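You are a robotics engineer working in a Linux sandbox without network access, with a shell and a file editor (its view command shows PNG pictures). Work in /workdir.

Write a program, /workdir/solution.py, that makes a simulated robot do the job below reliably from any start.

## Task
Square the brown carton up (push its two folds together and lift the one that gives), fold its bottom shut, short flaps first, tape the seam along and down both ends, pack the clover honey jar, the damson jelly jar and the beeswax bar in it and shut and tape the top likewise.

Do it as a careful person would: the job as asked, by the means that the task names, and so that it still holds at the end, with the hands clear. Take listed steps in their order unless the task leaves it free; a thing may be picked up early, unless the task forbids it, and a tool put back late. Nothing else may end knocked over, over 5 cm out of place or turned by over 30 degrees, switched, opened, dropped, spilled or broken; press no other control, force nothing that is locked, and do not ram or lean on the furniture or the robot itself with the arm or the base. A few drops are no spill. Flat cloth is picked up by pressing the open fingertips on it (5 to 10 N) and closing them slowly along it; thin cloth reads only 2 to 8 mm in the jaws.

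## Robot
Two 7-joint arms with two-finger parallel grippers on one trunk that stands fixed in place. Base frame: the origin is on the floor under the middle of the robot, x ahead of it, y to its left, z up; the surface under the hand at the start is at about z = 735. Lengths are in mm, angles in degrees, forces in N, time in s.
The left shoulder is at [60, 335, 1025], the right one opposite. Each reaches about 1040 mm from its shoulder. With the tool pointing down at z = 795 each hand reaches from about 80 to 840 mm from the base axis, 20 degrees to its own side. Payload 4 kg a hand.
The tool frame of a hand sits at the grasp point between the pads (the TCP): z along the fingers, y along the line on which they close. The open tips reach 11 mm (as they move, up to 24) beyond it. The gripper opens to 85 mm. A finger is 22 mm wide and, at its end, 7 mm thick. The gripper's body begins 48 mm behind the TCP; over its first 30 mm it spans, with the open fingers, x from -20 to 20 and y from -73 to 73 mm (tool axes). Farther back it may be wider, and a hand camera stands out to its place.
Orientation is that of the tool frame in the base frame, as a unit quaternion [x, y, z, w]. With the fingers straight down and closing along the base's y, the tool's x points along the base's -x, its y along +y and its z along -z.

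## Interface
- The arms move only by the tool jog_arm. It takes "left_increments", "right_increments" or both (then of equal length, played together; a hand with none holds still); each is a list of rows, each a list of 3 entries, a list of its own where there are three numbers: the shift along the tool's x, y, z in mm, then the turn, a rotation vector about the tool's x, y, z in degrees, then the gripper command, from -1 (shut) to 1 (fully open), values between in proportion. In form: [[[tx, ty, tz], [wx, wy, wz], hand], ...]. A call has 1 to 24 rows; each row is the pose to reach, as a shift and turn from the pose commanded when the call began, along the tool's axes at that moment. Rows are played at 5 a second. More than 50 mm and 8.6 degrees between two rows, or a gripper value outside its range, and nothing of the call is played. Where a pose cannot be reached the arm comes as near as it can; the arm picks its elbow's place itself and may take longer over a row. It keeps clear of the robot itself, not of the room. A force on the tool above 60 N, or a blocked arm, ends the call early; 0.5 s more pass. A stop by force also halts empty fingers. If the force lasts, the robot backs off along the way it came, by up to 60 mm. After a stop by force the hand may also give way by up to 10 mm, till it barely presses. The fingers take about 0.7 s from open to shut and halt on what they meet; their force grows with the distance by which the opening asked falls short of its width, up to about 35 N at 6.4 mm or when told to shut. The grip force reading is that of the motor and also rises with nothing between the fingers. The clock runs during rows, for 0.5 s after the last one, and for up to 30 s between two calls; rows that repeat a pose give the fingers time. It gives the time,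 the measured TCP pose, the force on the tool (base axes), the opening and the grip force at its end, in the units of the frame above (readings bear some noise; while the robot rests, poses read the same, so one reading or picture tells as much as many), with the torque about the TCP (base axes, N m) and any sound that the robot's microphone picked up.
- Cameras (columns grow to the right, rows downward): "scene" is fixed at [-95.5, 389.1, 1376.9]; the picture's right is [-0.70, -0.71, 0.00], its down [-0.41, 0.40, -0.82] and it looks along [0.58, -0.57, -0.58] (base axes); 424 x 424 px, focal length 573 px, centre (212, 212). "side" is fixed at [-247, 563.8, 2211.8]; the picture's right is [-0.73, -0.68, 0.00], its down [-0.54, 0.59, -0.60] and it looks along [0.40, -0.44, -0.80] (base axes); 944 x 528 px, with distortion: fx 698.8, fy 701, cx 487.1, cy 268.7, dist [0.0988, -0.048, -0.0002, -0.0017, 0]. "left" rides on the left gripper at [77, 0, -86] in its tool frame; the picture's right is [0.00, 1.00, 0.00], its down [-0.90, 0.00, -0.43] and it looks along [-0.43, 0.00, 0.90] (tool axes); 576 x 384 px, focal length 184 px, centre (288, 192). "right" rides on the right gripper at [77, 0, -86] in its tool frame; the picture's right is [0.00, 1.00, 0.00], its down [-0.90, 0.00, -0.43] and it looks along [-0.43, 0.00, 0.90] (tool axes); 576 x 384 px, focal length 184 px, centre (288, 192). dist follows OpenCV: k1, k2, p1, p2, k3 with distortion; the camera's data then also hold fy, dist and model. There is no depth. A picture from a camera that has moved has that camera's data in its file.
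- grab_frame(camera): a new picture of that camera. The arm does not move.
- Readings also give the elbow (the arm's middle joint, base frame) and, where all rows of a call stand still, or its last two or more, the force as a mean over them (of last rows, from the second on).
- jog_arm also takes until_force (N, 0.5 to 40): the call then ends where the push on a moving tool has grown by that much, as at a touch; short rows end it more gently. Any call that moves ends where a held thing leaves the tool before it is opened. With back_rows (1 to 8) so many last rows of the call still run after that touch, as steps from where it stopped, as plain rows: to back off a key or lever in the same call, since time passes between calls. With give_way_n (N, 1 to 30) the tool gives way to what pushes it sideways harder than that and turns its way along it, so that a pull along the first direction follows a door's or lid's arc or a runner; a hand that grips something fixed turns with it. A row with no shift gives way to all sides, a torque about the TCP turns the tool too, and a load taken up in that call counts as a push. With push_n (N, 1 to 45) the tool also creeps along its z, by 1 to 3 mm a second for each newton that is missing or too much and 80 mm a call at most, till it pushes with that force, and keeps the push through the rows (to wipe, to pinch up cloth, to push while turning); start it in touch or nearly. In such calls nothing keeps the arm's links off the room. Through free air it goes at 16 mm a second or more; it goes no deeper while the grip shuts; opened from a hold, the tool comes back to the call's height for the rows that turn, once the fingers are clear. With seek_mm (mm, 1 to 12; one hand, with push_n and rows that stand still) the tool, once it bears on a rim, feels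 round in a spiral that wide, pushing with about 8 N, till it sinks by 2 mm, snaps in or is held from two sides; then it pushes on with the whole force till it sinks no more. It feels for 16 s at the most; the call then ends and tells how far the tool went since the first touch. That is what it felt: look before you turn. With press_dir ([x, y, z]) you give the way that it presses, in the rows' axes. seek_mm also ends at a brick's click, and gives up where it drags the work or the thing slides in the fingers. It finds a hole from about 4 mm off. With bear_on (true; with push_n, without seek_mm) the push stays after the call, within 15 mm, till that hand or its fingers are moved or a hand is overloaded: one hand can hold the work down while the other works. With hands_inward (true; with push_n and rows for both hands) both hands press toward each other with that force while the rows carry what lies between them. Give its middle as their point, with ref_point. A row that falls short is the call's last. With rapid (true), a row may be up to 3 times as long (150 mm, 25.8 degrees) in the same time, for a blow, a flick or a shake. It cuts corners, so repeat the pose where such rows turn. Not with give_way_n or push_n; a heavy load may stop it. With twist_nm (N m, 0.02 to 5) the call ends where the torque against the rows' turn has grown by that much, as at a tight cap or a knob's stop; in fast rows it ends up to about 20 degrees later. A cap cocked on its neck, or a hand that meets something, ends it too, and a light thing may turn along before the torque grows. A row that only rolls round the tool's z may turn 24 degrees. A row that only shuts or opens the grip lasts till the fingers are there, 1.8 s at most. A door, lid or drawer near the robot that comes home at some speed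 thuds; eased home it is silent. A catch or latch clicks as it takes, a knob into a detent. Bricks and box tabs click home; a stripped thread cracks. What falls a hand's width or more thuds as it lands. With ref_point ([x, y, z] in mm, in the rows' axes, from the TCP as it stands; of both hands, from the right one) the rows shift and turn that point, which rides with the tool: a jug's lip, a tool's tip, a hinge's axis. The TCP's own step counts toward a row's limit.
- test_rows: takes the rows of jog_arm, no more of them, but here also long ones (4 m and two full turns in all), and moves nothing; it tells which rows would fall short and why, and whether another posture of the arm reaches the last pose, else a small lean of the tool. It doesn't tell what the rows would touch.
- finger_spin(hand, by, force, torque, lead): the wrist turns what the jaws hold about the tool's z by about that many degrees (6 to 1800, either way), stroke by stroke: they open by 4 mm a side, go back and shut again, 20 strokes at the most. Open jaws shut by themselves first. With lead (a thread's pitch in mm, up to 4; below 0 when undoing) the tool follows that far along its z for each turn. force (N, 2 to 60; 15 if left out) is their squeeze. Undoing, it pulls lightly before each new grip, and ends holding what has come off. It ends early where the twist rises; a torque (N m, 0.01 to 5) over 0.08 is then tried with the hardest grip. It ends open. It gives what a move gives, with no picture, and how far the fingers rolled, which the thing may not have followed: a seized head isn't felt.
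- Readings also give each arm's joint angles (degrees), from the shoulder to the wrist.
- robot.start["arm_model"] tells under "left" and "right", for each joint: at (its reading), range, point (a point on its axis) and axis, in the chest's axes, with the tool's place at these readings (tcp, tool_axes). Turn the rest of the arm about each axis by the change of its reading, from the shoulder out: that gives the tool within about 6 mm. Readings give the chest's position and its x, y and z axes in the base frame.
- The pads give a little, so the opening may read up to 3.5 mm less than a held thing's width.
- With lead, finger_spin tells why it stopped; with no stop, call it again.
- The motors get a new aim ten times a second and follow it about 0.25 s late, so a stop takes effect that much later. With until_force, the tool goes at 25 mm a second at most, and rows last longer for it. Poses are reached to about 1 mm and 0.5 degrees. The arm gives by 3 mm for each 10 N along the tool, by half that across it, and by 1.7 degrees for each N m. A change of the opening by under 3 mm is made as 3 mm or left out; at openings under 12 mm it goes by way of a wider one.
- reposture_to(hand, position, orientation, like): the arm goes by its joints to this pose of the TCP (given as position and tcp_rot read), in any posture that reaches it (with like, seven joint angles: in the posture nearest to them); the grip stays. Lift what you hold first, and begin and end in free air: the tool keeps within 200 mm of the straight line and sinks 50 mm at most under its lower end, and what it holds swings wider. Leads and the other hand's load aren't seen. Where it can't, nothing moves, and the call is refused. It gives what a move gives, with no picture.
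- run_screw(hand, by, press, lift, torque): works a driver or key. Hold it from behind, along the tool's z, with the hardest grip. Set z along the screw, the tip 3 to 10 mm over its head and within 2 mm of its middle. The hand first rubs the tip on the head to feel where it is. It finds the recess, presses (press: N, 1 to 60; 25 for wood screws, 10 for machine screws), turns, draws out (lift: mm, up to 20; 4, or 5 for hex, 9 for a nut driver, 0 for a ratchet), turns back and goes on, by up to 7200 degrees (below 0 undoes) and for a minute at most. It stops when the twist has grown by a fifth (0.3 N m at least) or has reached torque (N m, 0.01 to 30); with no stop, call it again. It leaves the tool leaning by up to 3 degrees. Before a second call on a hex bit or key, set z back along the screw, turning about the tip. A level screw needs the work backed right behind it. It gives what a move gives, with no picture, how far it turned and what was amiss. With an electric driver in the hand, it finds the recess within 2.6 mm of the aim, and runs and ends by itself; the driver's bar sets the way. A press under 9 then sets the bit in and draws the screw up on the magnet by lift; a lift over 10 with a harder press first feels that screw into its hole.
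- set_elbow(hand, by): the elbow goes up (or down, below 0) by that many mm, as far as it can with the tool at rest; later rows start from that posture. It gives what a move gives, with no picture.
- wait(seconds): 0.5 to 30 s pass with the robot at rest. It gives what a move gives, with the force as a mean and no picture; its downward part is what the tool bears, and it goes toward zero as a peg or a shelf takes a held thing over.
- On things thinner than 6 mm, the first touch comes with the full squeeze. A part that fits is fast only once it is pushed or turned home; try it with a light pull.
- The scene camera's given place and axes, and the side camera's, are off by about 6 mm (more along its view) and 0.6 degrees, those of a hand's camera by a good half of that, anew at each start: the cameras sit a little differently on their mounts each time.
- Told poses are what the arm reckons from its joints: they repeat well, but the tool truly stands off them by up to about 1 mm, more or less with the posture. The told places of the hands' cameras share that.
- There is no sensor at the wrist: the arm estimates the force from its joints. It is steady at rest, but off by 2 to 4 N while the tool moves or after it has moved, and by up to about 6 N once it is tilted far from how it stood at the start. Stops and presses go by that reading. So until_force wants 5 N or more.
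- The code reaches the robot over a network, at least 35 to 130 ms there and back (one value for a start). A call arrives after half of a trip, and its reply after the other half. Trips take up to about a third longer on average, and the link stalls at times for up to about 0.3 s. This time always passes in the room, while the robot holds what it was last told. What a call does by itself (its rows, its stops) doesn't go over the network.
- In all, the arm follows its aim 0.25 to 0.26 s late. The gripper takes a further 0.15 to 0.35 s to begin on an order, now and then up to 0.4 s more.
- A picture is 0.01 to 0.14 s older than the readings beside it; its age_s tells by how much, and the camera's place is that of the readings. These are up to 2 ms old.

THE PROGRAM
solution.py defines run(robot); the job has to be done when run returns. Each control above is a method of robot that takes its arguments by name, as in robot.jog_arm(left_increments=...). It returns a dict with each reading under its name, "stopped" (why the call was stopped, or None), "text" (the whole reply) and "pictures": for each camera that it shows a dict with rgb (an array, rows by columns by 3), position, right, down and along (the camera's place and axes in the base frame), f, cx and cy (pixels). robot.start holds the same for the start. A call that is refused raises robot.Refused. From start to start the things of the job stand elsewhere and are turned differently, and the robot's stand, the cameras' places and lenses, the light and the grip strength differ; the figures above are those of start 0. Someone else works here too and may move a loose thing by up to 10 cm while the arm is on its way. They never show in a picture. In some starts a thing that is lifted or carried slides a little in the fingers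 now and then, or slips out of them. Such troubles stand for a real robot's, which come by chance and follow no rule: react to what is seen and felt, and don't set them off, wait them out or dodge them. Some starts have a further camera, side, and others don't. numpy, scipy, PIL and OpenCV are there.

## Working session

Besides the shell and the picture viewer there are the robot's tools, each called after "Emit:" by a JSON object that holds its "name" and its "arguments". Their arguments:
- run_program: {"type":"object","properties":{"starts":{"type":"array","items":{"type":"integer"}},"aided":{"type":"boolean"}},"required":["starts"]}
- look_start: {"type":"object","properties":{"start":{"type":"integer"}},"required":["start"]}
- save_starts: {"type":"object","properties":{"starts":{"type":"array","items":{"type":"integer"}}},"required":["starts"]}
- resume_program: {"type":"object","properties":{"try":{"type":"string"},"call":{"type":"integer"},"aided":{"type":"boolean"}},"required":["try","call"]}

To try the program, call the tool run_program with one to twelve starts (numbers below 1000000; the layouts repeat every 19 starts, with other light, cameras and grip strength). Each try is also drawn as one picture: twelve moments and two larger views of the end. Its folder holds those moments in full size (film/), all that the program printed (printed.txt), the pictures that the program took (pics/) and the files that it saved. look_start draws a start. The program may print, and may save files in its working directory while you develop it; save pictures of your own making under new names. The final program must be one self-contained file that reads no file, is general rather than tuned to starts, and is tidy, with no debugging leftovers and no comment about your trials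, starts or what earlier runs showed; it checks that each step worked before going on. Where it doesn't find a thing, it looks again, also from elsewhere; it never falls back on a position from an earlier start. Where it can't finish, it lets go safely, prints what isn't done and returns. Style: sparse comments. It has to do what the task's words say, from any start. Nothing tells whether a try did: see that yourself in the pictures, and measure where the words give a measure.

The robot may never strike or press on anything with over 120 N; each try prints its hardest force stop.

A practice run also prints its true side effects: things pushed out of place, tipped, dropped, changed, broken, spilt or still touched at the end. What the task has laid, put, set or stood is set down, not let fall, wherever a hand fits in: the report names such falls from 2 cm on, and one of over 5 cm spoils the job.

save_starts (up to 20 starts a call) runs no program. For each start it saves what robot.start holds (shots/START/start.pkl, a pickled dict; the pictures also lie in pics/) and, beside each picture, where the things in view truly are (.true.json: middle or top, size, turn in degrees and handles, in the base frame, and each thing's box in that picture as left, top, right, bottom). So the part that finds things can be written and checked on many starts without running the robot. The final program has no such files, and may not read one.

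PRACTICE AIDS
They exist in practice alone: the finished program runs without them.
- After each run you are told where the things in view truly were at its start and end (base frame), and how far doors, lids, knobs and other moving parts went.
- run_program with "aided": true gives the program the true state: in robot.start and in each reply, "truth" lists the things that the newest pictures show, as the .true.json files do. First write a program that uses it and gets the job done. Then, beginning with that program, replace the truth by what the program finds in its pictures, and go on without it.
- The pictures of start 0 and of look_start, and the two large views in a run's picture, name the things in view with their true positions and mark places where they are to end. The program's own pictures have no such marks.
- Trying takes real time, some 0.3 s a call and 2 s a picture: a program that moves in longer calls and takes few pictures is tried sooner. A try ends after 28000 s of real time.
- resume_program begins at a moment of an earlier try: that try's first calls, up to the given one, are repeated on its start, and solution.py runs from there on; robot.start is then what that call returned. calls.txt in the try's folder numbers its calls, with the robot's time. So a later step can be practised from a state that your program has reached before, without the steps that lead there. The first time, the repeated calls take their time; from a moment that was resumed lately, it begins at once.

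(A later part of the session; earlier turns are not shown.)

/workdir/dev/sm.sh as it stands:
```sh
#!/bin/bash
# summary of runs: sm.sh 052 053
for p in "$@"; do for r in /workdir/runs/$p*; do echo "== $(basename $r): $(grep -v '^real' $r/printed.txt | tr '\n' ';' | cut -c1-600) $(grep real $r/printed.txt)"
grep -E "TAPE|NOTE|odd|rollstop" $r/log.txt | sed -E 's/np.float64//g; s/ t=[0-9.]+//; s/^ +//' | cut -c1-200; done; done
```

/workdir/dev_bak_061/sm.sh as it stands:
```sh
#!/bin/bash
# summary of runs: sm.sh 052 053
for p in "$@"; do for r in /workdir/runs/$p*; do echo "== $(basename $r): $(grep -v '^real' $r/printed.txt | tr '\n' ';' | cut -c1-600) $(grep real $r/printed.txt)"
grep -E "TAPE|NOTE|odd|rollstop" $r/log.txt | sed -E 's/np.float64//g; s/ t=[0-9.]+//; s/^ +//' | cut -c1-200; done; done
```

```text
truly, at the start (base frame, mm): brown carton middle [393.0, -129.0, 737.0], turned -93.0 degrees; clover honey jar middle [236.0, -46.0, 768.0], turned 11.0 degrees; brown carton inside top [348.0, -126.0, 813.0], turned -93.0 degrees; damson jelly jar middle [311.0, 73.0, 768.0], turned 42.0 degrees; beeswax bar middle [600.0, 133.0, 747.0], turned 35.0 degrees; brown carton back top flap middle [473.0, -284.0, 746.0], turned to 0.0 degrees (shut 90.0, open 0.0); brown carton back wall middle [384.0, -279.0, 746.0], turned to 178.0 degrees (shut 90.0, open 0.0); carton leaflet middle [692.0, -204.0, 868.0], turned -105.0 degrees; brown carton right wall middle [382.0, -314.0, 739.0], turned to 2.0 degrees (shut 90.0, open 0.0); brown carton front top flap middle [481.0, -134.0, 737.0], turned to 0.0 degrees (shut 90.0, open 0.0); brown carton left top flap middle [479.0, -99.0, 743.0], turned to 0.0 degrees (shut 90.0, open 0.0); brown carton back bottom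 flap middle [296.0, -274.0, 746.0], turned to 0.0 degrees (shut 90.0, open 0.0); brown carton right bottom flap middle [297.0, -309.0, 739.0], turned to -0.0 degrees (shut 90.0, open 0.0); brown carton left wall middle [395.0, -94.0, 743.0], turned to 2.0 degrees (shut 90.0, open 0.0); brown carton front bottom flap middle [304.0, -124.0, 737.0], turned to 0.0 degrees (shut 90.0, open 0.0); brown carton left bottom flap middle [310.0, -89.0, 743.0], turned to 0.0 degrees (shut 90.0, open 0.0)
truly, at the end (base frame, mm): brown carton middle [481.0, -174.0, 787.0], turned -67.0 degrees; clover honey jar middle [382.0, -138.0, 775.0], turned 19.0 degrees; damson jelly jar middle [442.0, -278.0, 775.0], turned 67.0 degrees; beeswax bar middle [412.0, -208.0, 754.0], turned 113.0 degrees; brown carton right top flap middle [439.0, -275.0, 834.0], turned to 90.0 degrees (shut 90.0, open 0.0); red tape gun middle [494.0, -567.0, 764.0], turned 4.0 degrees; brown carton right wall middle [455.0, -310.0, 787.0], turned to 87.5 degrees (shut 90.0, open 0.0); brown carton back top flap middle [377.0, -225.0, 838.0], turned to 90.3 degrees (shut 90.0, open 0.0); brown carton front top flap middle [446.0, -189.0, 838.0], turned to 90.3 degrees (shut 90.0, open 0.0); brown carton left top flap middle [384.0, -138.0, 834.0], turned to 90.0 degrees (shut 90.0, open 0.0); brown carton left wall middle [368.0, -104.0, 787.0], turned to 87.5 degrees (shut 90.0, open 0.0); brown carton right bottom flap middle [439.0, -275.0, 740.0], turned to 89.7 degrees (shut 90.0, open 0.0); brown carton back wall middle [342.0, -240.0, 787.0], turned to 92.5 degrees (shut 90.0, open 0.0); brown carton back bottom flap middle [377.0, -225.0, 737.0], turned to 90.0 degrees (shut 90.0, open 0.0);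 carton leaflet middle [694.0, -202.0, 868.0], turned -105.0 degrees; brown carton left bottom flap middle [384.0, -138.0, 740.0], turned to 89.7 degrees (shut 90.0, open 0.0)
truly, parts that move: brown carton back top flap turns from 90 (shut) to 0 (open) degrees: 0 at the start, 0 to 90.3 on the way, 90.3 at the end; brown carton back wall turns from 90 (shut) to 0 (open) degrees: 178 at the start, 47.3 to 178 on the way, 92.5 at the end; brown carton right wall turns from 90 (shut) to 0 (open) degrees: 2 at the start, 2 to 132.7 on the way, 87.5 at the end; brown carton front top flap turns from 90 (shut) to 0 (open) degrees: 0 at the start, 0 to 90.9 on the way, 90.3 at the end; brown carton left top flap turns from 90 (shut) to 0 (open) degrees: 0 at the start, 0 to 110.7 on the way, 90 at the end; brown carton back bottom flap turns from 90 (shut) to 0 (open) degrees: 0 at the start, 0 to 90.4 on the way, 90 at the end; brown carton right bottom flap turns from 90 (shut) to 0 (open) degrees: -0 at the start, -0.3 to 148.3 on the way, 89.7 at the end; brown carton left wall turns from 90 (shut) to 0 (open) degrees: 2 at the start, 2 to 132.7 on the way, 87.5 at the end
Trouble at "pack the beeswax bar": stopped in row 5 (left hand): the held thing left the tool; the commanded pose is now the measured one
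Trouble at "tape the top": stopped in row 9 (right hand): the held thing left the tool; the commanded pose is now the measured one
Done.
real 1975

start 60: the program ran to its end; ended at 767 s after 428 calls; force stops 0; side effects: porch honey was dropped, not set down; clover honey jar was let fall 11 cm into its place; picture: runs/067_start60/film.png
truly, at the start (base frame, mm): brown carton middle [399.0, -126.0, 737.0], turned -100.0 degrees; clover honey jar middle [320.0, 67.0, 768.0], turned -147.0 degrees; brown carton inside top [355.0, -117.0, 813.0], turned -100.0 degrees; damson jelly jar middle [464.0, 112.0, 768.0], turned -32.0 degrees; beeswax bar middle [608.0, 82.0, 747.0], turned 107.0 degrees; brown carton back top flap middle [459.0, -289.0, 746.0], turned to 0.0 degrees (shut 90.0, open 0.0); brown carton front top flap middle [486.0, -142.0, 737.0], turned to 0.0 degrees (shut 90.0, open 0.0); brown carton left top flap middle [489.0, -106.0, 743.0], turned to 0.0 degrees (shut 90.0, open 0.0); carton leaflet middle [723.0, -201.0, 868.0], turned -85.0 degrees; brown carton right top flap middle [449.0, -323.0, 739.0], turned to -0.0 degrees (shut 90.0, open 0.0); brown carton back wall middle [372.0, -273.0, 746.0], turned to 178.0 degrees (shut 90.0, open 0.0); brown carton left wall middle [405.0, -91.0, 743.0], turned to 2.0 degrees (shut 90.0, open 0.0); brown carton right wall middle [366.0, -308.0, 739.0], turned to 2.0 degrees (shut 90.0, open 0.0); brown carton back bottom flap middle [285.0, -257.0, 746.0], turned to 0.0 degrees (shut 90.0, open 0.0); brown carton front bottom flap middle [312.0, -109.0, 737.0], turned to 0.0 degrees (shut 90.0, open 0.0); brown carton left bottom flap middle [322.0, -76.0, 743.0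], turned to 0.0 degrees (shut 90.0, open 0.0)
truly, at the end (base frame, mm): brown carton middle [515.0, -172.0, 787.0], turned -67.0 degrees; clover honey jar middle [315.0, 256.0, 762.0], turned -107.0 degrees; brown carton inside top [445.0, -202.0, 743.0], turned -67.0 degrees; damson jelly jar middle [464.0, 112.0, 768.0], turned -32.0 degrees; beeswax bar middle [622.0, 114.0, 747.0], turned 107.0 degrees; brown carton right top flap middle [489.0, -308.0, 872.0], turned to -0.0 degrees (shut 90.0, open 0.0); brown carton left top flap middle [402.0, -102.0, 872.0], turned to 0.0 degrees (shut 90.0, open 0.0); brown carton back top flap middle [376.0, -237.0, 876.0], turned to 0.3 degrees (shut 90.0, open 0.0); red tape gun middle [549.0, -517.0, 764.0], turned 3.0 degrees; brown carton right wall middle [489.0, -308.0, 787.0], turned to 87.5 degrees (shut 90.0, open 0.0); brown carton front top flap middle [515.0, -172.0, 876.0], turned to 0.6 degrees (shut 90.0, open 0.0); brown carton left wall middle [402.0, -102.0, 787.0], turned to 87.5 degrees (shut 90.0, open 0.0); brown carton back wall middle [376.0, -238.0, 787.0], turned to 92.5 degrees (shut 90.0, open 0.0); brown carton right bottom flap middle [473.0, -273.0, 741.0], turned to 89.9 degrees (shut 90.0, open 0.0); brown carton back bottom flap middle [411.0, -223.0, 737.0], turned to 90.3 degrees (shut 90.0, open 0.0); brown carton left bottom flap middle [419.0, -136.0, 741.0], turned to 89.9 degrees (shut 90.0, open 0.0)
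truly, parts that move: brown carton back top flap turns from 90 (shut) to 0 (open) degrees: 0 at the start, -0.1 to 0.5 on the way, 0.3 at the end; brown carton front top flap turns from 90 (shut) to 0 (open) degrees: 0 at the start, 0 to 1.1 on the way, 0.6 at the end; brown carton left top flap turns from 90 (shut) to 0 (open) degrees: 0 at the start, 0 to 0 on the way, 0 at the end; brown carton right top flap turns from 90 (shut) to 0 (open) degrees: -0 at the start, -0 to -0 on the way, -0 at the end; brown carton back wall turns from 90 (shut) to 0 (open) degrees: 178 at the start, 46.8 to 178 on the way, 92.5 at the end; brown carton left wall turns from 90 (shut) to 0 (open) degrees: 2 at the start, 2 to 133.2 on the way, 87.5 at the end; brown carton right wall turns from 90 (shut) to 0 (open) degrees: 2 at the start, 2 to 133.2 on the way, 87.5 at the end; brown carton back bottom flap turns from 90 (shut) to 0 (open) degrees: 0 at the start, 0 to 90.3 on the way, 90.3 at the end
Trouble at "pack the clover honey jar": stopped in row 7 (left hand): the held thing left the tool; the commanded pose is now the measured one
Trouble at "pack the clover honey jar": the clover honey jar was not found
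Trouble at "pack the clover honey jar": the clover honey jar was not found
Trouble at "pack the clover honey jar": the clover honey jar was not found
Trouble at "pack the clover honey jar": the clover honey jar was not found
Not done: pack the clover honey jar, pack the damson jelly jar, pack the beeswax bar, fold the top, tape the top
real 1265

start 61: the program ran to its end; ended at 1049 s after 523 calls; force stops 0; side effects: none; picture: runs/067_start61/film.png
truly, at the start (base frame, mm): brown carton middle [368.0, -175.0, 737.0], turned -92.0 degrees; clover honey jar middle [254.0, 26.0, 768.0], turned -52.0 degrees; brown carton inside top [324.0, -174.0, 813.0], turned -92.0 degrees; damson jelly jar middle [498.0, 52.0, 768.0], turned -81.0 degrees; beeswax bar middle [360.0, 75.0, 747.0], turned 131.0 degrees; brown carton right top flap middle [447.0, -363.0, 739.0], turned to -0.0 degrees (shut 90.0, open 0.0); brown carton back top flap middle [452.0, -328.0, 746.0], turned to 0.0 degrees (shut 90.0, open 0.0); red tape gun middle [394.0, -581.0, 764.0], turned 23.0 degrees; carton leaflet middle [711.0, -269.0, 868.0], turned -88.0 degrees; brown carton right wall middle [362.0, -361.0, 739.0], turned to 2.0 degrees (shut 90.0, open 0.0); brown carton back wall middle [363.0, -325.0, 746.0], turned to 178.0 degrees (shut 90.0, open 0.0); brown carton right bottom flap middle [277.0, -357.0, 739.0], turned to -0.0 degrees (shut 90.0, open 0.0); brown carton left top flap middle [454.0, -143.0, 743.0], turned to 0.0 degrees (shut 90.0, open 0.0); brown carton back bottom flap middle [274.0, -322.0, 746.0], turned to 0.0 degrees (shut 90.0, open 0.0); brown carton front top flap middle [457.0, -179.0, 737.0], turned to 0.0 degrees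 (shut 90.0, open 0.0); brown carton left wall middle [370.0, -140.0, 743.0], turned to 2.0 degrees (shut 90.0, open 0.0)
truly, at the end (base frame, mm): brown carton middle [515.0, -173.0, 787.0], turned -67.0 degrees; clover honey jar middle [415.0, -133.0, 775.0], turned -44.0 degrees; brown carton inside top [445.0, -203.0, 743.0], turned -67.0 degrees; damson jelly jar middle [474.0, -275.0, 775.0], turned -76.0 degrees; beeswax bar middle [445.0, -205.0, 754.0], turned 113.0 degrees; brown carton right top flap middle [473.0, -275.0, 834.0], turned to 90.0 degrees (shut 90.0, open 0.0); brown carton right wall middle [489.0, -309.0, 787.0], turned to 87.5 degrees (shut 90.0, open 0.0); red tape gun middle [394.0, -580.0, 764.0], turned 23.0 degrees; brown carton back top flap middle [411.0, -224.0, 838.0], turned to 90.3 degrees (shut 90.0, open 0.0); brown carton left top flap middle [419.0, -137.0, 834.0], turned to 90.0 degrees (shut 90.0, open 0.0); brown carton front top flap middle [480.0, -188.0, 838.0], turned to 90.3 degrees (shut 90.0, open 0.0); brown carton left wall middle [402.0, -103.0, 787.0], turned to 87.5 degrees (shut 90.0, open 0.0); brown carton back wall middle [376.0, -238.0, 787.0], turned to 92.5 degrees (shut 90.0, open 0.0); carton leaflet middle [711.0, -269.0, 868.0], turned -88.0 degrees; brown carton back bottom flap middle [411.0, -224.0, 737.0], turned to 90.0 degrees (shut 90.0, open 0.0); brown carton left bottom flap middle [419.0, -137.0, 740.0], turned to 89.7 degrees (shut 90.0, open 0.0)
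truly, parts that move: brown carton right top flap turns from 90 (shut) to 0 (open) degrees: -0 at the start, -0 to 110.6 on the way, 90 at the end; brown carton back top flap turns from 90 (shut) to 0 (open) degrees: 0 at the start, -0.3 to 90.3 on the way, 90.3 at the end; brown carton right wall turns from 90 (shut) to 0 (open) degrees: 2 at the start, 2 to 132.9 on the way, 87.5 at the end; brown carton back wall turns from 90 (shut) to 0 (open) degrees: 178 at the start, 47.1 to 178 on the way, 92.5 at the end; brown carton right bottom flap turns from 90 (shut) to 0 (open) degrees: -0 at the start, -0.3 to 149.5 on the way, 89.7 at the end; brown carton left top flap turns from 90 (shut) to 0 (open) degrees: 0 at the start, 0 to 111.8 on the way, 90 at the end; brown carton back bottom flap turns from 90 (shut) to 0 (open) degrees: 0 at the start, 0 to 90.4 on the way, 90 at the end; brown carton front top flap turns from 90 (shut) to 0 (open) degrees: 0 at the start, 0 to 90.9 on the way, 90.3 at the end
Trouble at "pack the damson jelly jar": stopped in row 5 (left hand): the held thing left the tool; the commanded pose is now the measured one
Done.
real 1888

start 66: the program ran to its end; ended at 1070 s after 520 calls; force stops 0; side effects: none; picture: runs/067_start66/film.png
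truly, at the start (base frame, mm): brown carton middle [388.0, -251.0, 737.0], turned -56.0 degrees; clover honey jar middle [478.0, -10.0, 768.0], turned 118.0 degrees; brown carton inside top [352.0, -276.0, 813.0], turned -56.0 degrees; damson jelly jar middle [334.0, -8.0, 768.0], turned 57.0 degrees; beeswax bar middle [634.0, 48.0, 747.0], turned -162.0 degrees; brown carton back bottom flap middle [400.0, -424.0, 746.0], turned to 0.0 degrees (shut 90.0, open 0.0); brown carton back wall middle [473.0, -374.0, 746.0], turned to 178.0 degrees (shut 90.0, open 0.0); brown carton front bottom flap middle [315.0, -301.0, 737.0], turned to 0.0 degrees (shut 90.0, open 0.0); brown carton back top flap middle [546.0, -324.0, 746.0], turned to 0.0 degrees (shut 90.0, open 0.0); brown carton left bottom flap middle [298.0, -270.0, 743.0], turned to 0.0 degrees (shut 90.0, open 0.0); red tape gun middle [471.0, -614.0, 764.0], turned -11.0 degrees; brown carton left wall middle [368.0, -222.0, 743.0], turned to 2.0 degrees (shut 90.0, open 0.0); brown carton left top flap middle [438.0, -174.0, 743.0], turned to 0.0 degrees (shut 90.0, open 0.0); brown carton front top flap middle [462.0, -200.0, 737.0], turned to 0.0 degrees (shut 90.0, open 0.0)
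truly, at the end (base frame, mm): brown carton middle [516.0, -174.0, 787.0], turned -67.0 degrees; clover honey jar middle [416.0, -136.0, 775.0], turned 125.0 degrees; brown carton inside top [445.0, -204.0, 743.0], turned -67.0 degrees; damson jelly jar middle [475.0, -276.0, 775.0], turned 66.0 degrees; brown carton right top flap middle [474.0, -275.0, 834.0], turned to 90.0 degrees (shut 90.0, open 0.0); brown carton right wall middle [490.0, -310.0, 787.0], turned to 87.8 degrees (shut 90.0, open 0.0); red tape gun middle [472.0, -613.0, 764.0], turned -11.0 degrees; brown carton back top flap middle [412.0, -224.0, 838.0], turned to 90.2 degrees (shut 90.0, open 0.0); brown carton left top flap middle [419.0, -138.0, 834.0], turned to 90.0 degrees (shut 90.0, open 0.0); brown carton front top flap middle [481.0, -189.0, 838.0], turned to 90.3 degrees (shut 90.0, open 0.0); brown carton left wall middle [403.0, -104.0, 787.0], turned to 87.8 degrees (shut 90.0, open 0.0); brown carton back wall middle [377.0, -239.0, 787.0], turned to 92.2 degrees (shut 90.0, open 0.0); carton leaflet middle [784.0, -343.0, 868.0], turned -91.0 degrees; brown carton back bottom flap middle [412.0, -224.0, 737.0], turned to 90.0 degrees (shut 90.0, open 0.0); brown carton left bottom flap middle [419.0, -138.0, 740.0], turned to 89.7 degrees (shut 90.0, open 0.0); brown carton front bottom flap middle [481.0, -189.0, 737.0], turned to 90.0 degrees (shut 90.0, open 0.0)
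truly, parts that move: brown carton back bottom flap turns from 90 (shut) to 0 (open) degrees: 0 at the start, 0 to 90.3 on the way, 90 at the end; brown carton back wall turns from 90 (shut) to 0 (open) degrees: 178 at the start, 46.3 to 178 on the way, 92.2 at the end; brown carton front bottom flap turns from 90 (shut) to 0 (open) degrees: 0 at the start, 0 to 90.3 on the way, 90 at the end; brown carton back top flap turns from 90 (shut) to 0 (open) degrees: 0 at the start, -0.2 to 90.3 on the way, 90.2 at the end; brown carton left bottom flap turns from 90 (shut) to 0 (open) degrees: 0 at the start, 0 to 149.4 on the way, 89.7 at the end; brown carton left wall turns from 90 (shut) to 0 (open) degrees: 2 at the start, 2 to 133.7 on the way, 87.8 at the end; brown carton left top flap turns from 90 (shut) to 0 (open) degrees: 0 at the start, 0 to 111.4 on the way, 90 at the end; brown carton front top flap turns from 90 (shut) to 0 (open) degrees: 0 at the start, 0 to 90.9 on the way, 90.3 at the end
Done.
real 1878
```

```bash
cd /workdir/dev; wc -l *.py | tail -30; ./sm.sh 067 2>&1 | cut -c1-220 | head -80
```

```text
     6 u5.py
    30 u6.py
    10 u7.py
    13 u8.py
    29 u9.py
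    27 vt.py
     8 w1.py
    36 w2.py
    11 w3.py
    12 w4.py
    15 w5.py
    18 w6.py
    15 w7.py
    14 x1.py
    12 x10.py
    23 x2.py
    16 x3.py
    12 x4.py
    16 x5.py
     8 x6.py
    11 x7.py
     5 x8.py
    17 x9.py
    22 y1.py
    11 y2.py
    10 y3.py
    13 y4.py
    15 y5.py
    13 y6.py
  4078 total
== 067_start51: Done.; real 1759
[TAPE [(1.0), (1.0), (1.0)]] n=237
[TAPE [(1.0), (1.0), (1.0)]] n=453
== 067_start52: Done.; real 1814
[odd] n=216
[TAPE [(1.0), (1.0), (1.0)]] n=232
[TAPE [(1.0), (1.0), (1.0)]] n=464
== 067_start53: Done.; real 1802
[TAPE [(1.0), (1.0), (1.0)]] n=236
[TAPE [(1.0), (1.0), (1.0)]] n=451
== 067_start54: Trouble at "make room": stopped in row 11 (left hand): the held thing left the tool; the commanded pose is now the measured one;Trouble at "tape the bottom": stopped in row 10 (right hand): the held thing
[TAPE [(1.0), (1.0), (1.0)]] n=334
[TAPE [(1.0), (1.0), (1.0)]] n=542
== 067_start55: Done.; real 1653
[TAPE [(1.0), (1.0), (1.0)]] n=195
[TAPE [(1.0), (1.0), (1.0)]] n=409
== 067_start56: Trouble at "tape the bottom": stopped in row 4 (right hand): the held thing left the tool; the commanded pose is now the measured one;Trouble at "pack the damson jelly jar": stopped in row 5 (left hand): 
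[TAPE [(1.0), (1.0), (1.0)]] n=273
[TAPE [(1.0), (1.0), (1.0)]] n=528
== 067_start57: Done.; real 1715
[TAPE [(1.0), (1.0), (1.0)]] n=238
[TAPE [(1.0), (1.0), (1.0)]] n=446
== 067_start58: Done.; real 1781
NOTE ['left hand out of reach, approached as far as the arm can: row 7 (row 7: joint 6, 7 at its end (1 is at the shoulder); short by 15.0 mm and 5.0 degrees)']
[odd] n=2
NOTE ['left hand out of reach, approached as far as the arm can: row 1 (row 1: joint 6, 7 at its end (1 is at the shoulder); short by 32.0 mm and 0.0 degrees)']
[TAPE [(1.0), (1.0), (1.0)]] n=200
[TAPE [(1.0), (1.0), (1.0)]] n=427
== 067_start59: Trouble at "pack the beeswax bar": stopped in row 5 (left hand): the held thing left the tool; the commanded pose is now the measured one;Trouble at "tape the top": stopped in row 9 (right hand): the held
[TAPE [(1.0), (1.0), (1.0)]] n=238
[TAPE [(1.0), (1.0), (1.0)]] n=515
== 067_start60: Trouble at "pack the clover honey jar": stopped in row 7 (left hand): the held thing left the tool; the commanded pose is now the measured one;Trouble at "pack the clover honey jar": the clover honey jar 
[TAPE [(1.0), (1.0), (1.0)]] n=238
== 067_start61: Trouble at "pack the damson jelly jar": stopped in row 5 (left hand): the held thing left the tool; the commanded pose is now the measured one;Done.; real 1888
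NOTE ['right hand out of reach, approached as far as the arm can: row 10 (row 10: joint 6, 7 at its end (1 is at the shoulder); short by 3.0 mm and 5.0 degrees)']
[odd] n=2
NOTE ['right hand out of reach, approached as far as the arm can: row 1 (row 1: joint 6, 7 at its end (1 is at the shoulder); short by 13.0 mm and 0.0 degrees)']
[odd] n=246
[TAPE [(1.0), (1.0), (1.0)]] n=262
[TAPE [(1.0), (1.0), (1.0)]] n=500
== 067_start66: Done.; real 1878
NOTE ['right hand out of reach, approached as far as the arm can: row 11 (row 11: joint 6, 7 at its end (1 is at the shoulder); short by 10.0 mm and 9.0 degrees)']
[odd] n=2
NOTE ['right hand out of reach, approached as far as the arm can: row 1 (row 1: joint 6, 7 at its end (1 is at the shoulder); short by 19.0 mm and 0.0 degrees)']
[TAPE [(1.0), (1.0), (1.0)]] n=284
[TAPE [(1.0), (1.0), (1.0)]] n=496
```

```bash
cd /workdir/dev; cat job.py
```

```text
PARKED = {LEFT: Pose((470, 130, 1065), tool(90), 85.), RIGHT: Pose((470, -470, 1065), tool(-90), 85.)}
POSTURE = {LEFT: (9, 22, -26, 77, 9, 83, 56), RIGHT: (-55, 26, -57, 81, 22, 84, 88)}
FLOOR = 2 * CARD
HAND = {FLAT: RIGHT, GUN: RIGHT, **dict.fromkeys(GOODS, LEFT)}
TRIES = 5


class Job:
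    def __init__(self, robot):
        self.robot, self.hands = robot, Hands(robot)
        self.mounts = {h: np.zeros(6) for h in HANDS}
        self.bench = self.box = self.overhead = self.gun_home = self.held = None

    def view(self, h):
        self.hands.wait(.5)
        return View(self.robot.grab_frame(camera=h)['pictures'][h], self.mounts[h], self.hands.gap(h))

    def park(self):
        """Brings the empty hands up and apart, and unwinds an arm that has come into an odd posture."""
        hands = self.hands
        hands.rise(SAFE)
        hands.attempt({h: [PARKED[h]] for h in HANDS}, step=45.)
        for h in HANDS:
            off = abs(hands.joints(h) - POSTURE[h]).max()
            if off > 55:
                hands.dbg('odd', False, [h])
                hands.attempt({h: [Pose(PARKED[h].p + Z * 45)]})
            if off > 20 or h in hands.guessed:
                hands.reposture(h, PARKED[h].shifted(Z * 45 * (off > 55)), POSTURE[h])
        if any(norm(hands.aim[h].p - PARKED[h].p) > 1 for h in HANDS):
            hands.move({h: [PARKED[h]] for h in HANDS})
        hands.dbg('parked')

    def sweep(self, shift=0.):
        """Views of the whole table from both hands."""
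        self.park()
        views = {h: [] for h in HANDS}
        for x, turn in ((390, 5), (470, 90), (523, 180)):
            self.hands.both(lambda h: Pose((x + shift, SIDE[h] * (255 + shift) - 125, 1065), tool(SIDE[h] * turn)), ())
            for h in HANDS:
                views[h].append(self.view(h))
        return views

    @staticmethod
    def find_anywhere(views, name):
        h, y = {FLAT: (None, -130), GUN: (RIGHT, -500)}.get(name, (LEFT, 130))
        everything = views[LEFT] + views[RIGHT]
        return find_loose(views.get(h, everything), name, Frame(470, y), 360) or find_loose(everything, name, Frame(470, -150), 620)

    def survey(self, attempt):
        """Finds everything, and on these things how the two cameras sit on their mounts."""
        views = self.sweep(40. * (0, 1, -1)[attempt % 3])
        everything, mounts = views[LEFT] + views[RIGHT], list(self.mounts.values())
        for mount in mounts:
            mount[:] = 0
        sheet, = search(everything, SHEET, Frame(460, -130), 340, cell=5.)
        flat, = fit(everything, [(SHAPES[FLAT], slot_to_left(everything, sheet))], (9, 5, 3), mounts)
        things = {FLAT: flat if flat.fits > .7 else None, **{name: self.find_anywhere(views, name) for name in (GUN, *GOODS)}}
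        missing = [name for name, frame in things.items() if frame is None]
        if missing:
            raise Trouble('not found: ' + ', '.join(missing))
        frames = fit(everything, [(SHAPES[name], frame) for name, frame in things.items()], (3, 2), mounts)
        self.bench = Bench(everything, dict(zip(things, frames)))
        self.park()

    def look(self, h, frame, height, turn):
        """A view with the hand's camera over a place, or as near to that as the arm likes."""
        R = tool(turn)
        pose = Pose(frame(0, 0, height) - 54 * R[:, 0], R, 85.)
        for _ in range(15):
            if strain(h, pose):
                pose = pose.shifted(.1 * ((380, SIDE[h] * 300, height) - pose.p))
        self.hands.rise(SAFE, [h])
        self.hands.go(h, pose, step=45.)
        return self.view(h)

    def goods(self):
        """What is still to be packed, from left to right."""
        things = self.bench.things
        return sorted(set(GOODS) & set(things), key=lambda name: -things[name].y)

    def follow_goods(self, view, but=None):
        things = self.bench.things
        for name in self.goods():
            if name != but:
                things[name] = find_loose([view], name, things[name], 120) or things[name]

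    def locate(self, name, turn=None):
        """Looks where a loose thing lies now: from above its last place, else all over the table."""
        things = self.bench.things
        h = HAND[name]
        for _ in range(4):
            last = things[name]
            facing = turn if name in GOODS else wrap(last.yaw, 180) - 180
            middle = Frame(*last(-20, 0)[:2]) if name == GUN else last
            view = self.look(h, middle, SAFE + 40 * (name == FLAT), facing)
            if h == LEFT:
                self.follow_goods(view, name)
            found = find_loose([view], name, last, 130) or self.search_table(name)
            if found is None:
                break
            things[name] = found
            if found.distance(last) < 30:
                return found
        raise Trouble(f'the {name} was not found')

    def search_table(self, name):
        """Looks all over the table for a thing; a gun that has fallen on its edge is laid flat."""
        views = self.sweep()
        found = self.find_anywhere(views, name)
        if found is None and name == GUN:
            standing = find_gun_on_edge(views[RIGHT], Frame(500, -520), 280)
            self.hands.dbg(f'edge {standing and (standing.x, standing.y, standing.yaw, standing.fits)}', False, [])
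            if standing:
                self.park()
                self.hands.lay_gun_flat(standing, Frame(self.bench.work.x + 70, -550, -30))
                self.hands.dbg('toppled', False, [RIGHT])
                found = self.find_anywhere(self.sweep(), name)
        return found

    def see_carton(self, shape):
        """Looks at the standing carton from above; None if it does not have that shape."""
        height = max(shape.top + 170, SAFE)
        for above in (0, 70, 0):
            last = self.box
            self.overhead = self.look(RIGHT, last, height + above, last.yaw - 180)
            box = find([self.overhead], CARTON, shape, last, 130, last.yaw + np.arange(-48, 49, 3))
            if box:
                self.box = self.bench.things[CARTON] = box
                if box.distance(last) < 35 and box.seen > .8:
                    return box if box.fits > .6 else None
        return None

    def carton_at_work(self, shape, height, goal=None):
        """The stiff carton's place, after bringing it to where there is room to work on it."""
        goal = goal or self.bench.work
        for _ in range(3):
            box = self.see_carton(shape)
            if box is None:
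                raise Trouble('the carton does not stand as it should')
            box = Frame(box.x, box.y, box.yaw)
            if abs(box.x - goal.x) < 15 and abs(box.y - goal.y) < 20 and abs(box.yaw - goal.yaw) < 6:
                return box
            self.hands.slide(box, goal, height)
            self.box = goal
            self.park()
        raise Trouble('the carton does not stay at the work place')

    def take(self, name, choose):
        """Grips a loose thing in the pose chosen for its place, looking once more on the way down."""
        hands, things = self.hands, self.bench.things
        h = HAND[name]
        for _ in range(4):
            frame = self.locate(name, swing_and_turn(choose(things[name]).R, SIDE[h])[1])
            pose = choose(frame)
            if clearance(hand_balls(pose), self.bench.loose(name)) < -3:
                raise Trouble(f'there is no room to grip the {name}')
            high = Pose(pose.p + Z * 200, pose.R, 85.)
            hands.go(h, high.at_height(max(high.p[2], SAFE - 40)), high.shifted(-Z * 100))
            again, = fit([self.view(h)], [(SHAPES[name], frame)])
            hands.dbg(f'again {name} {again.distance(frame):.1f} {again.fits:.2f} {again.seen:.2f}', False, [h])
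            if again.fits < .4 or again.distance(frame) > 5:
                continue
            hands.go(h, pose.shifted(Z * 70), step=15)
            if hands.touch(h, -Z * 70, 10):
                continue
            hands.grip({h: 0. if name == GUN else WIDTH[name] - 6})
            hands.dbg('gripped', False, [h])
            if self.holds(name):
                self.held = name, pose
                return frame, pose
            hands.grip({h: pose.gap})
        raise Trouble(f'the {name} could not be gripped')

    def holds(self, name):
        return -4.5 < self.hands.gap(HAND[name]) - WIDTH[name] < 3

    def set_down(self, pose, gap):
        """Lowers what a hand holds until it stands, lets go and lifts the fingers off it."""
        hands, h = self.hands, HAND[self.held[0]]
        hands.touch(h, Z * (pose.p[2] - 1 - hands.aim[h].p[2]), 8)
        hands.dbg('set', False, [h])
        hands.move({h: [Pose(gap=gap)] * 6}, letting_go=True)
        self.held = None
        hands.shift(h, Z * 50, step=15, letting_go=True)

    def put_back(self):
        name, pose = self.held
        hands, h = self.hands, HAND[name]
        hands.rise(SAFE - 20, [h], step=20)
        hands.go(h, Pose(pose.p, pose.R).at_height(SAFE - 20), Pose(pose.p + Z * 30), step=25, turn=6)
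        self.set_down(pose, pose.gap)

    def carry(self, goal, lift):
        """Carries what a hand holds low over the table to a goal and sets it down."""
        name, pose = self.held
        hands, h, start = self.hands, HAND[name], self.bench.things[name]

        def at(k, z):
            frame = start.toward(goal, k)
            return Pose(frame.place(start.local(pose.p)) + Z * z, frame.R @ start.R.T @ pose.R)
        hands.go(h, at(0, lift), step=8)
        hands.go(h, at(.5, lift), at(1, lift), step=14, turn=4)
        self.bench.things[name] = goal
        self.set_down(at(1, 0), pose.gap)

    def move_gun(self, goal, arrived):
        """Slides the gun to a goal, unless it has arrived where it should be."""
        for attempt in range(5):
            if arrived(self.locate(GUN)):
                return
            if attempt < 4:
                gun, _ = self.take(GUN, lambda gun: gun_grip(gun, 0, 180 * (-110 < wrap(gun.yaw) < 150)))
                self.gun_home = self.gun_home or gun
                self.carry(Frame(goal.x, goal.y, gun.yaw + np.clip(wrap(goal.yaw - gun.yaw), -80, 80)), 4)
                self.park()
        raise Trouble('the tape gun does not stay where it is laid')

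    def ready_gun(self, attempt=0):
        def handy(gun):
            return gun.y < -605 and gun.x < 570 and -5 < gun.yaw < 32 and strain(RIGHT, gun_grip(gun, GUN_LEAN)) < 8
        self.move_gun(self.bench.gun_stand(), handy)

    def make_room(self):
        """Moves goods aside that lie on the work place or too cramped to be packed."""
        bench = self.bench
        self.follow_goods(self.view(LEFT))
        for name in self.goods():
            if bench.in_the_way(name, bench.things[name]) or bench.grasp(name, bench.things[name])[1] < 6:
                self.park()
                _, pose = self.take(name, lambda frame: bench.grasp(name, frame, (0, 20, 35, -20))[0])
                self.carry(*bench.aside(name, pose))
                if bench.in_the_way(name, self.locate(name, 90)):
                    raise Trouble(f'the {name} is still in the way')
                self.park()

    def stand_up(self, attempt):
        """Slides the flat carton to the work place, opens it and stands it on its top flaps."""
        hands, bench = self.hands, self.bench
        if not (self.box and self.see_carton(TUBE)):
            tube = hands.open_tube(self.flat_at_work())
            hands.clasp_tube(tube)
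            self.box = Frame(bench.work.x, bench.work.y, 3)
            hands.roll_over(tube, ON_SIDE + 6, self.box, ON_FLAPS, 81., 58., 8.)
            hands.leave_ends(self.box, ON_FLAPS)
            self.park()
            if not self.see_carton(TUBE):
                raise Trouble('the carton does not stand')
        del bench.things[FLAT]

    def flat_at_work(self):
        bench = self.bench
        goal = Frame(bench.work.x, bench.work.y - HALF_WIDTH)
        for _ in range(7):
            flat = self.locate(FLAT)
            flat = Frame(flat.x, flat.y, wrap(flat.yaw), 0, *flat.folds)
            if abs(flat.x - goal.x) < 10 and abs(flat.y - goal.y) < 20 and abs(flat.yaw) < 4 and flat.folds[0] < 13:
                return flat
            step = goal if abs(flat.yaw) < 80 else goal.turned(flat.yaw - 70 * np.sign(flat.yaw))
            self.hands.drag_flat([flat] + bench.flat_way(flat, step))
            bench.things[FLAT] = step
            self.park()
        raise Trouble('the flat carton does not slide to the work place')

    def square_up(self, attempt):
        work = self.bench.work
        for _ in range(4):
            tube = self.see_carton(TUBE)
            if tube is None:
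                raise Trouble('the carton does not stand')
            if abs(tube.skew) < 5 and tube.distance(work) < 15 and abs(tube.yaw - work.yaw) < 6:
                return
            self.hands.square(tube, work, 45. if tube.skew < -3 else 0.)
            self.box = work
            self.park()
        raise Trouble('the corners do not stay square')

    def fold_bottom(self, attempt):
        if attempt == 0 or not self.folded(BOTTOM_UP):
            if attempt:
                self.square_up(attempt)
            self.hands.fold_bottom(Frame(self.box.x, self.box.y, self.box.yaw + self.box.skew / 3))
            self.park()
            if not self.folded(BOTTOM_UP):
                raise Trouble('the flaps do not stay folded')

    def folded(self, shape, angle=42.):
        box = self.see_carton(shape)
        return box is not None and min(box.folds) > angle

    def seal(self, shape, height, attempt):
        """Tapes the upper seam and lays the gun down again."""
        hands = self.hands
        self.ready_gun()
        box = self.carton_at_work(shape, height)
        if attempt and self.sealed(shape, height):
            return
        gun, pose = self.take(GUN, lambda gun: gun_grip(gun, GUN_LEAN))
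        roller = (gun(*ROLLER, GUN_HEIGHT) - pose.p) @ pose.R - hands.lag(RIGHT) @ pose.R * (1, 0, 1)
        hub = self.view(RIGHT).hub()

        def check_grip():
            slid = norm(self.view(RIGHT).hub() - hub)
            hands.dbg(f'HUB {hub} {slid:.1f}', False, [])
            if slid > 3.5:
                raise Trouble('the tape gun slid in the fingers')
        hands.tape(box, height, pose.R.T @ gun.R, roller, min(attempt, 2), check_grip)
        hands.go(RIGHT, Pose(pose.p + Z * 45, pose.R), Pose(pose.p + Z * 25), step=20, turn=7)
        self.set_down(pose, pose.gap)
        self.park()
        if not self.sealed(shape, height):
            raise Trouble('the tape is not on all the way')

    def sealed(self, shape, height):
        """Looks at both ends of the carton for tape along the seam and down the walls."""
        if not self.folded(shape, 80.):
            return False
        box, top, views, shares = self.box, height + LID, [], []
        for h in HANDS:
            views.append(self.look(h, Frame(*box(0, SIDE[h] * 240)[:2]), top + 110, box.yaw - 180 * (h == RIGHT)))
            shares.append(tape_share(views[-1:], box, [(SIDE[h] * END, top - depth) for depth in range(12, 45, 4)]))
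            self.park()
        shares.append(tape_share(views, box, [(y, top) for y in range(-100, 101, 5)]))
        self.hands.dbg(f'TAPE {shares}', False, [])
        return min(shares) > .93

    def turn_upright(self, attempt):
        work, halfway = self.bench.work, self.bench.halfway
        if attempt == 0 or self.see_carton(BOTTOM_UP) and self.seam_on_top():
            self.hands.turn_over(self.carton_at_work(BOTTOM_UP, ON_FLAPS), ON_FLAPS, halfway, ON_SIDE)
            self.box = halfway
            self.park()
        if attempt == 0 or self.see_carton(ON_ITS_SIDE):
            self.hands.turn_over(self.carton_at_work(ON_ITS_SIDE, ON_SIDE, halfway), ON_SIDE, work, UPRIGHT)
            self.box = work
            self.park()
        if not self.see_carton(OPEN_BOX) or self.seam_on_top():
            raise Trouble('the carton does not stand upright')

    def seam_on_top(self):
        """Tells the taped bottom from the open top, whose outlines are alike."""
        return tape_share([self.overhead], self.box, [(y, ON_FLAPS + LID) for y in range(-90, 91, 10)]) > .6

    def packed(self, name):
        """Whether the last view into the carton shows another colour than the floor's at a thing's place."""
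        square = np.linspace(-16, 16, 17)
        place = colour_at([self.overhead], patch(self.box, square, SLOTS[name][0] + square, SHAPES[name].top + FLOOR))
        floor = colour_at([self.overhead], patch(self.box, np.r_[-62:-44:3, 46:63:3], 2 * square, TABLE + FLOOR))
        return norm(np.diff(np.log((place + 1) / (floor + 1)))) > .17

    def pack(self, name, attempt):
        box = self.carton_at_work(OPEN_BOX, UPRIGHT)
        if attempt == 0 or not self.packed(name):
            self.park()
            self.put_in(name, box)
            self.park()
            if not (self.see_carton(OPEN_BOX) and self.packed(name)):
                raise Trouble(f'the {name} is not at its place in the carton')
        del self.bench.things[name]

    def put_in(self, name, box):
        hands = self.hands
        y, lean, height = SLOTS[name]
        _, pose = self.take(name, lambda frame: self.bench.grasp(name, frame)[0])
        goal = Pose(box(0, y, TABLE + FLOOR + height), box.tool(90, lean, 90))
        high = Pose(box(0, y * .55, UPRIGHT + 200), box.tool(90, max(lean, 0), 90))
        rim = Pose(box(0, y * .7, TABLE + 160), box.tool(90, max(lean, -12), 90))
        hands.shift(LEFT, Z * 12, step=5)
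        hands.rise(high.p[2], [LEFT], step=25)
        hands.go(LEFT, Pose(box(0, 260, high.p[2])), high, step=25)
        hands.go(LEFT, rim, goal.shifted(Z * 50), step=15, turn=4)
        self.set_down(goal, WIDTH[name] + 7)
        hands.go(LEFT, rim, high, step=20)

    def fold_top(self, attempt):
        if attempt == 0 or not self.folded(SHUT_BOX):
            self.hands.fold_top(self.carton_at_work(OPEN_BOX, UPRIGHT))
            self.park()
            if not self.folded(SHUT_BOX):
                raise Trouble('the flaps do not stay folded')

    def tidy(self, attempt):
        home = self.gun_home
        if home:
            self.move_gun(home, lambda gun: gun.distance(home) < 20 and abs(wrap(gun.yaw - home.yaw)) < 10)
        self.park()

    def recover(self):
        """Draws the hands back from the work, puts back what one of them holds, and parks them."""
        hands = self.hands
        if self.held and not self.holds(self.held[0]):
            self.held = None
        for h in HANDS:
            aim = hands.aim[h]
            if aim.p[2] < SAFE - 30 and not (self.held and HAND[self.held[0]] == h):
                hands.attempt({h: [Pose(gap=min(85., hands.gap(h) + 10))] * 5})
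                hands.attempt({h: [hands.aim[h].shifted(-aim.R[:, 2] * 35)]}, step=10)
                hands.attempt({h: [hands.aim[h].at_height(SAFE)]}, step=20)
        if self.held:
            hands.attempt({h: [PARKED[h]] for h in HANDS if h != HAND[self.held[0]]})
            self.put_back()
        self.park()

    def recovered(self):
        """Whether the hands got clear and empty; if not, what is held is at least set down where it is."""
        for last_resort in (False, False, True):
            try:
                if last_resort and self.held:
                    name, pose = self.held
                    self.set_down(pose, pose.gap)
                self.recover()
                return True
            except Trouble as trouble:
                self.hands.dbg('trouble', True)
                print(f'Trouble in letting go: {trouble}')
        return False

    def run(self):
        steps = [('find the things', self.survey), ('make room', self.ready_gun),
                 ('open the carton', self.stand_up), ('square it up', self.square_up),
                 ('fold the bottom', self.fold_bottom), ('tape the bottom', partial(self.seal, BOTTOM_UP, ON_FLAPS)),
                 ('turn the carton upright', self.turn_upright),
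                 *[('pack the ' + name, partial(self.pack, name)) for name in GOODS],
                 ('fold the top', self.fold_top), ('tape the top', partial(self.seal, SHUT_BOX, UPRIGHT)),
                 ('put the tape gun back', self.tidy)]
        steps = steps[FIRST(self):STOP]
        for k, (what, step) in enumerate(steps):
            self.hands.dbg('STEP ' + what, False, [], self)
            if not self.persist(what, step):
                if step != self.tidy and not self.held:
                    self.persist(*steps[-1])
                print('Not done: ' + ', '.join(what for what, _ in steps[k:-1] or steps[-1:]))
                return
        print('Done.')

    def persist(self, what, step):
        for attempt in range(TRIES):
            try:
                if self.bench and self.goods() and step != self.tidy:
                    self.make_room()
                step(attempt)
                return True
            except Trouble as trouble:
                self.hands.dbg('trouble', True)
                print(f'Trouble at "{what}": {trouble}')
            if not self.recovered():
                break
        return False


def run(robot):
    Job(robot).run()
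```

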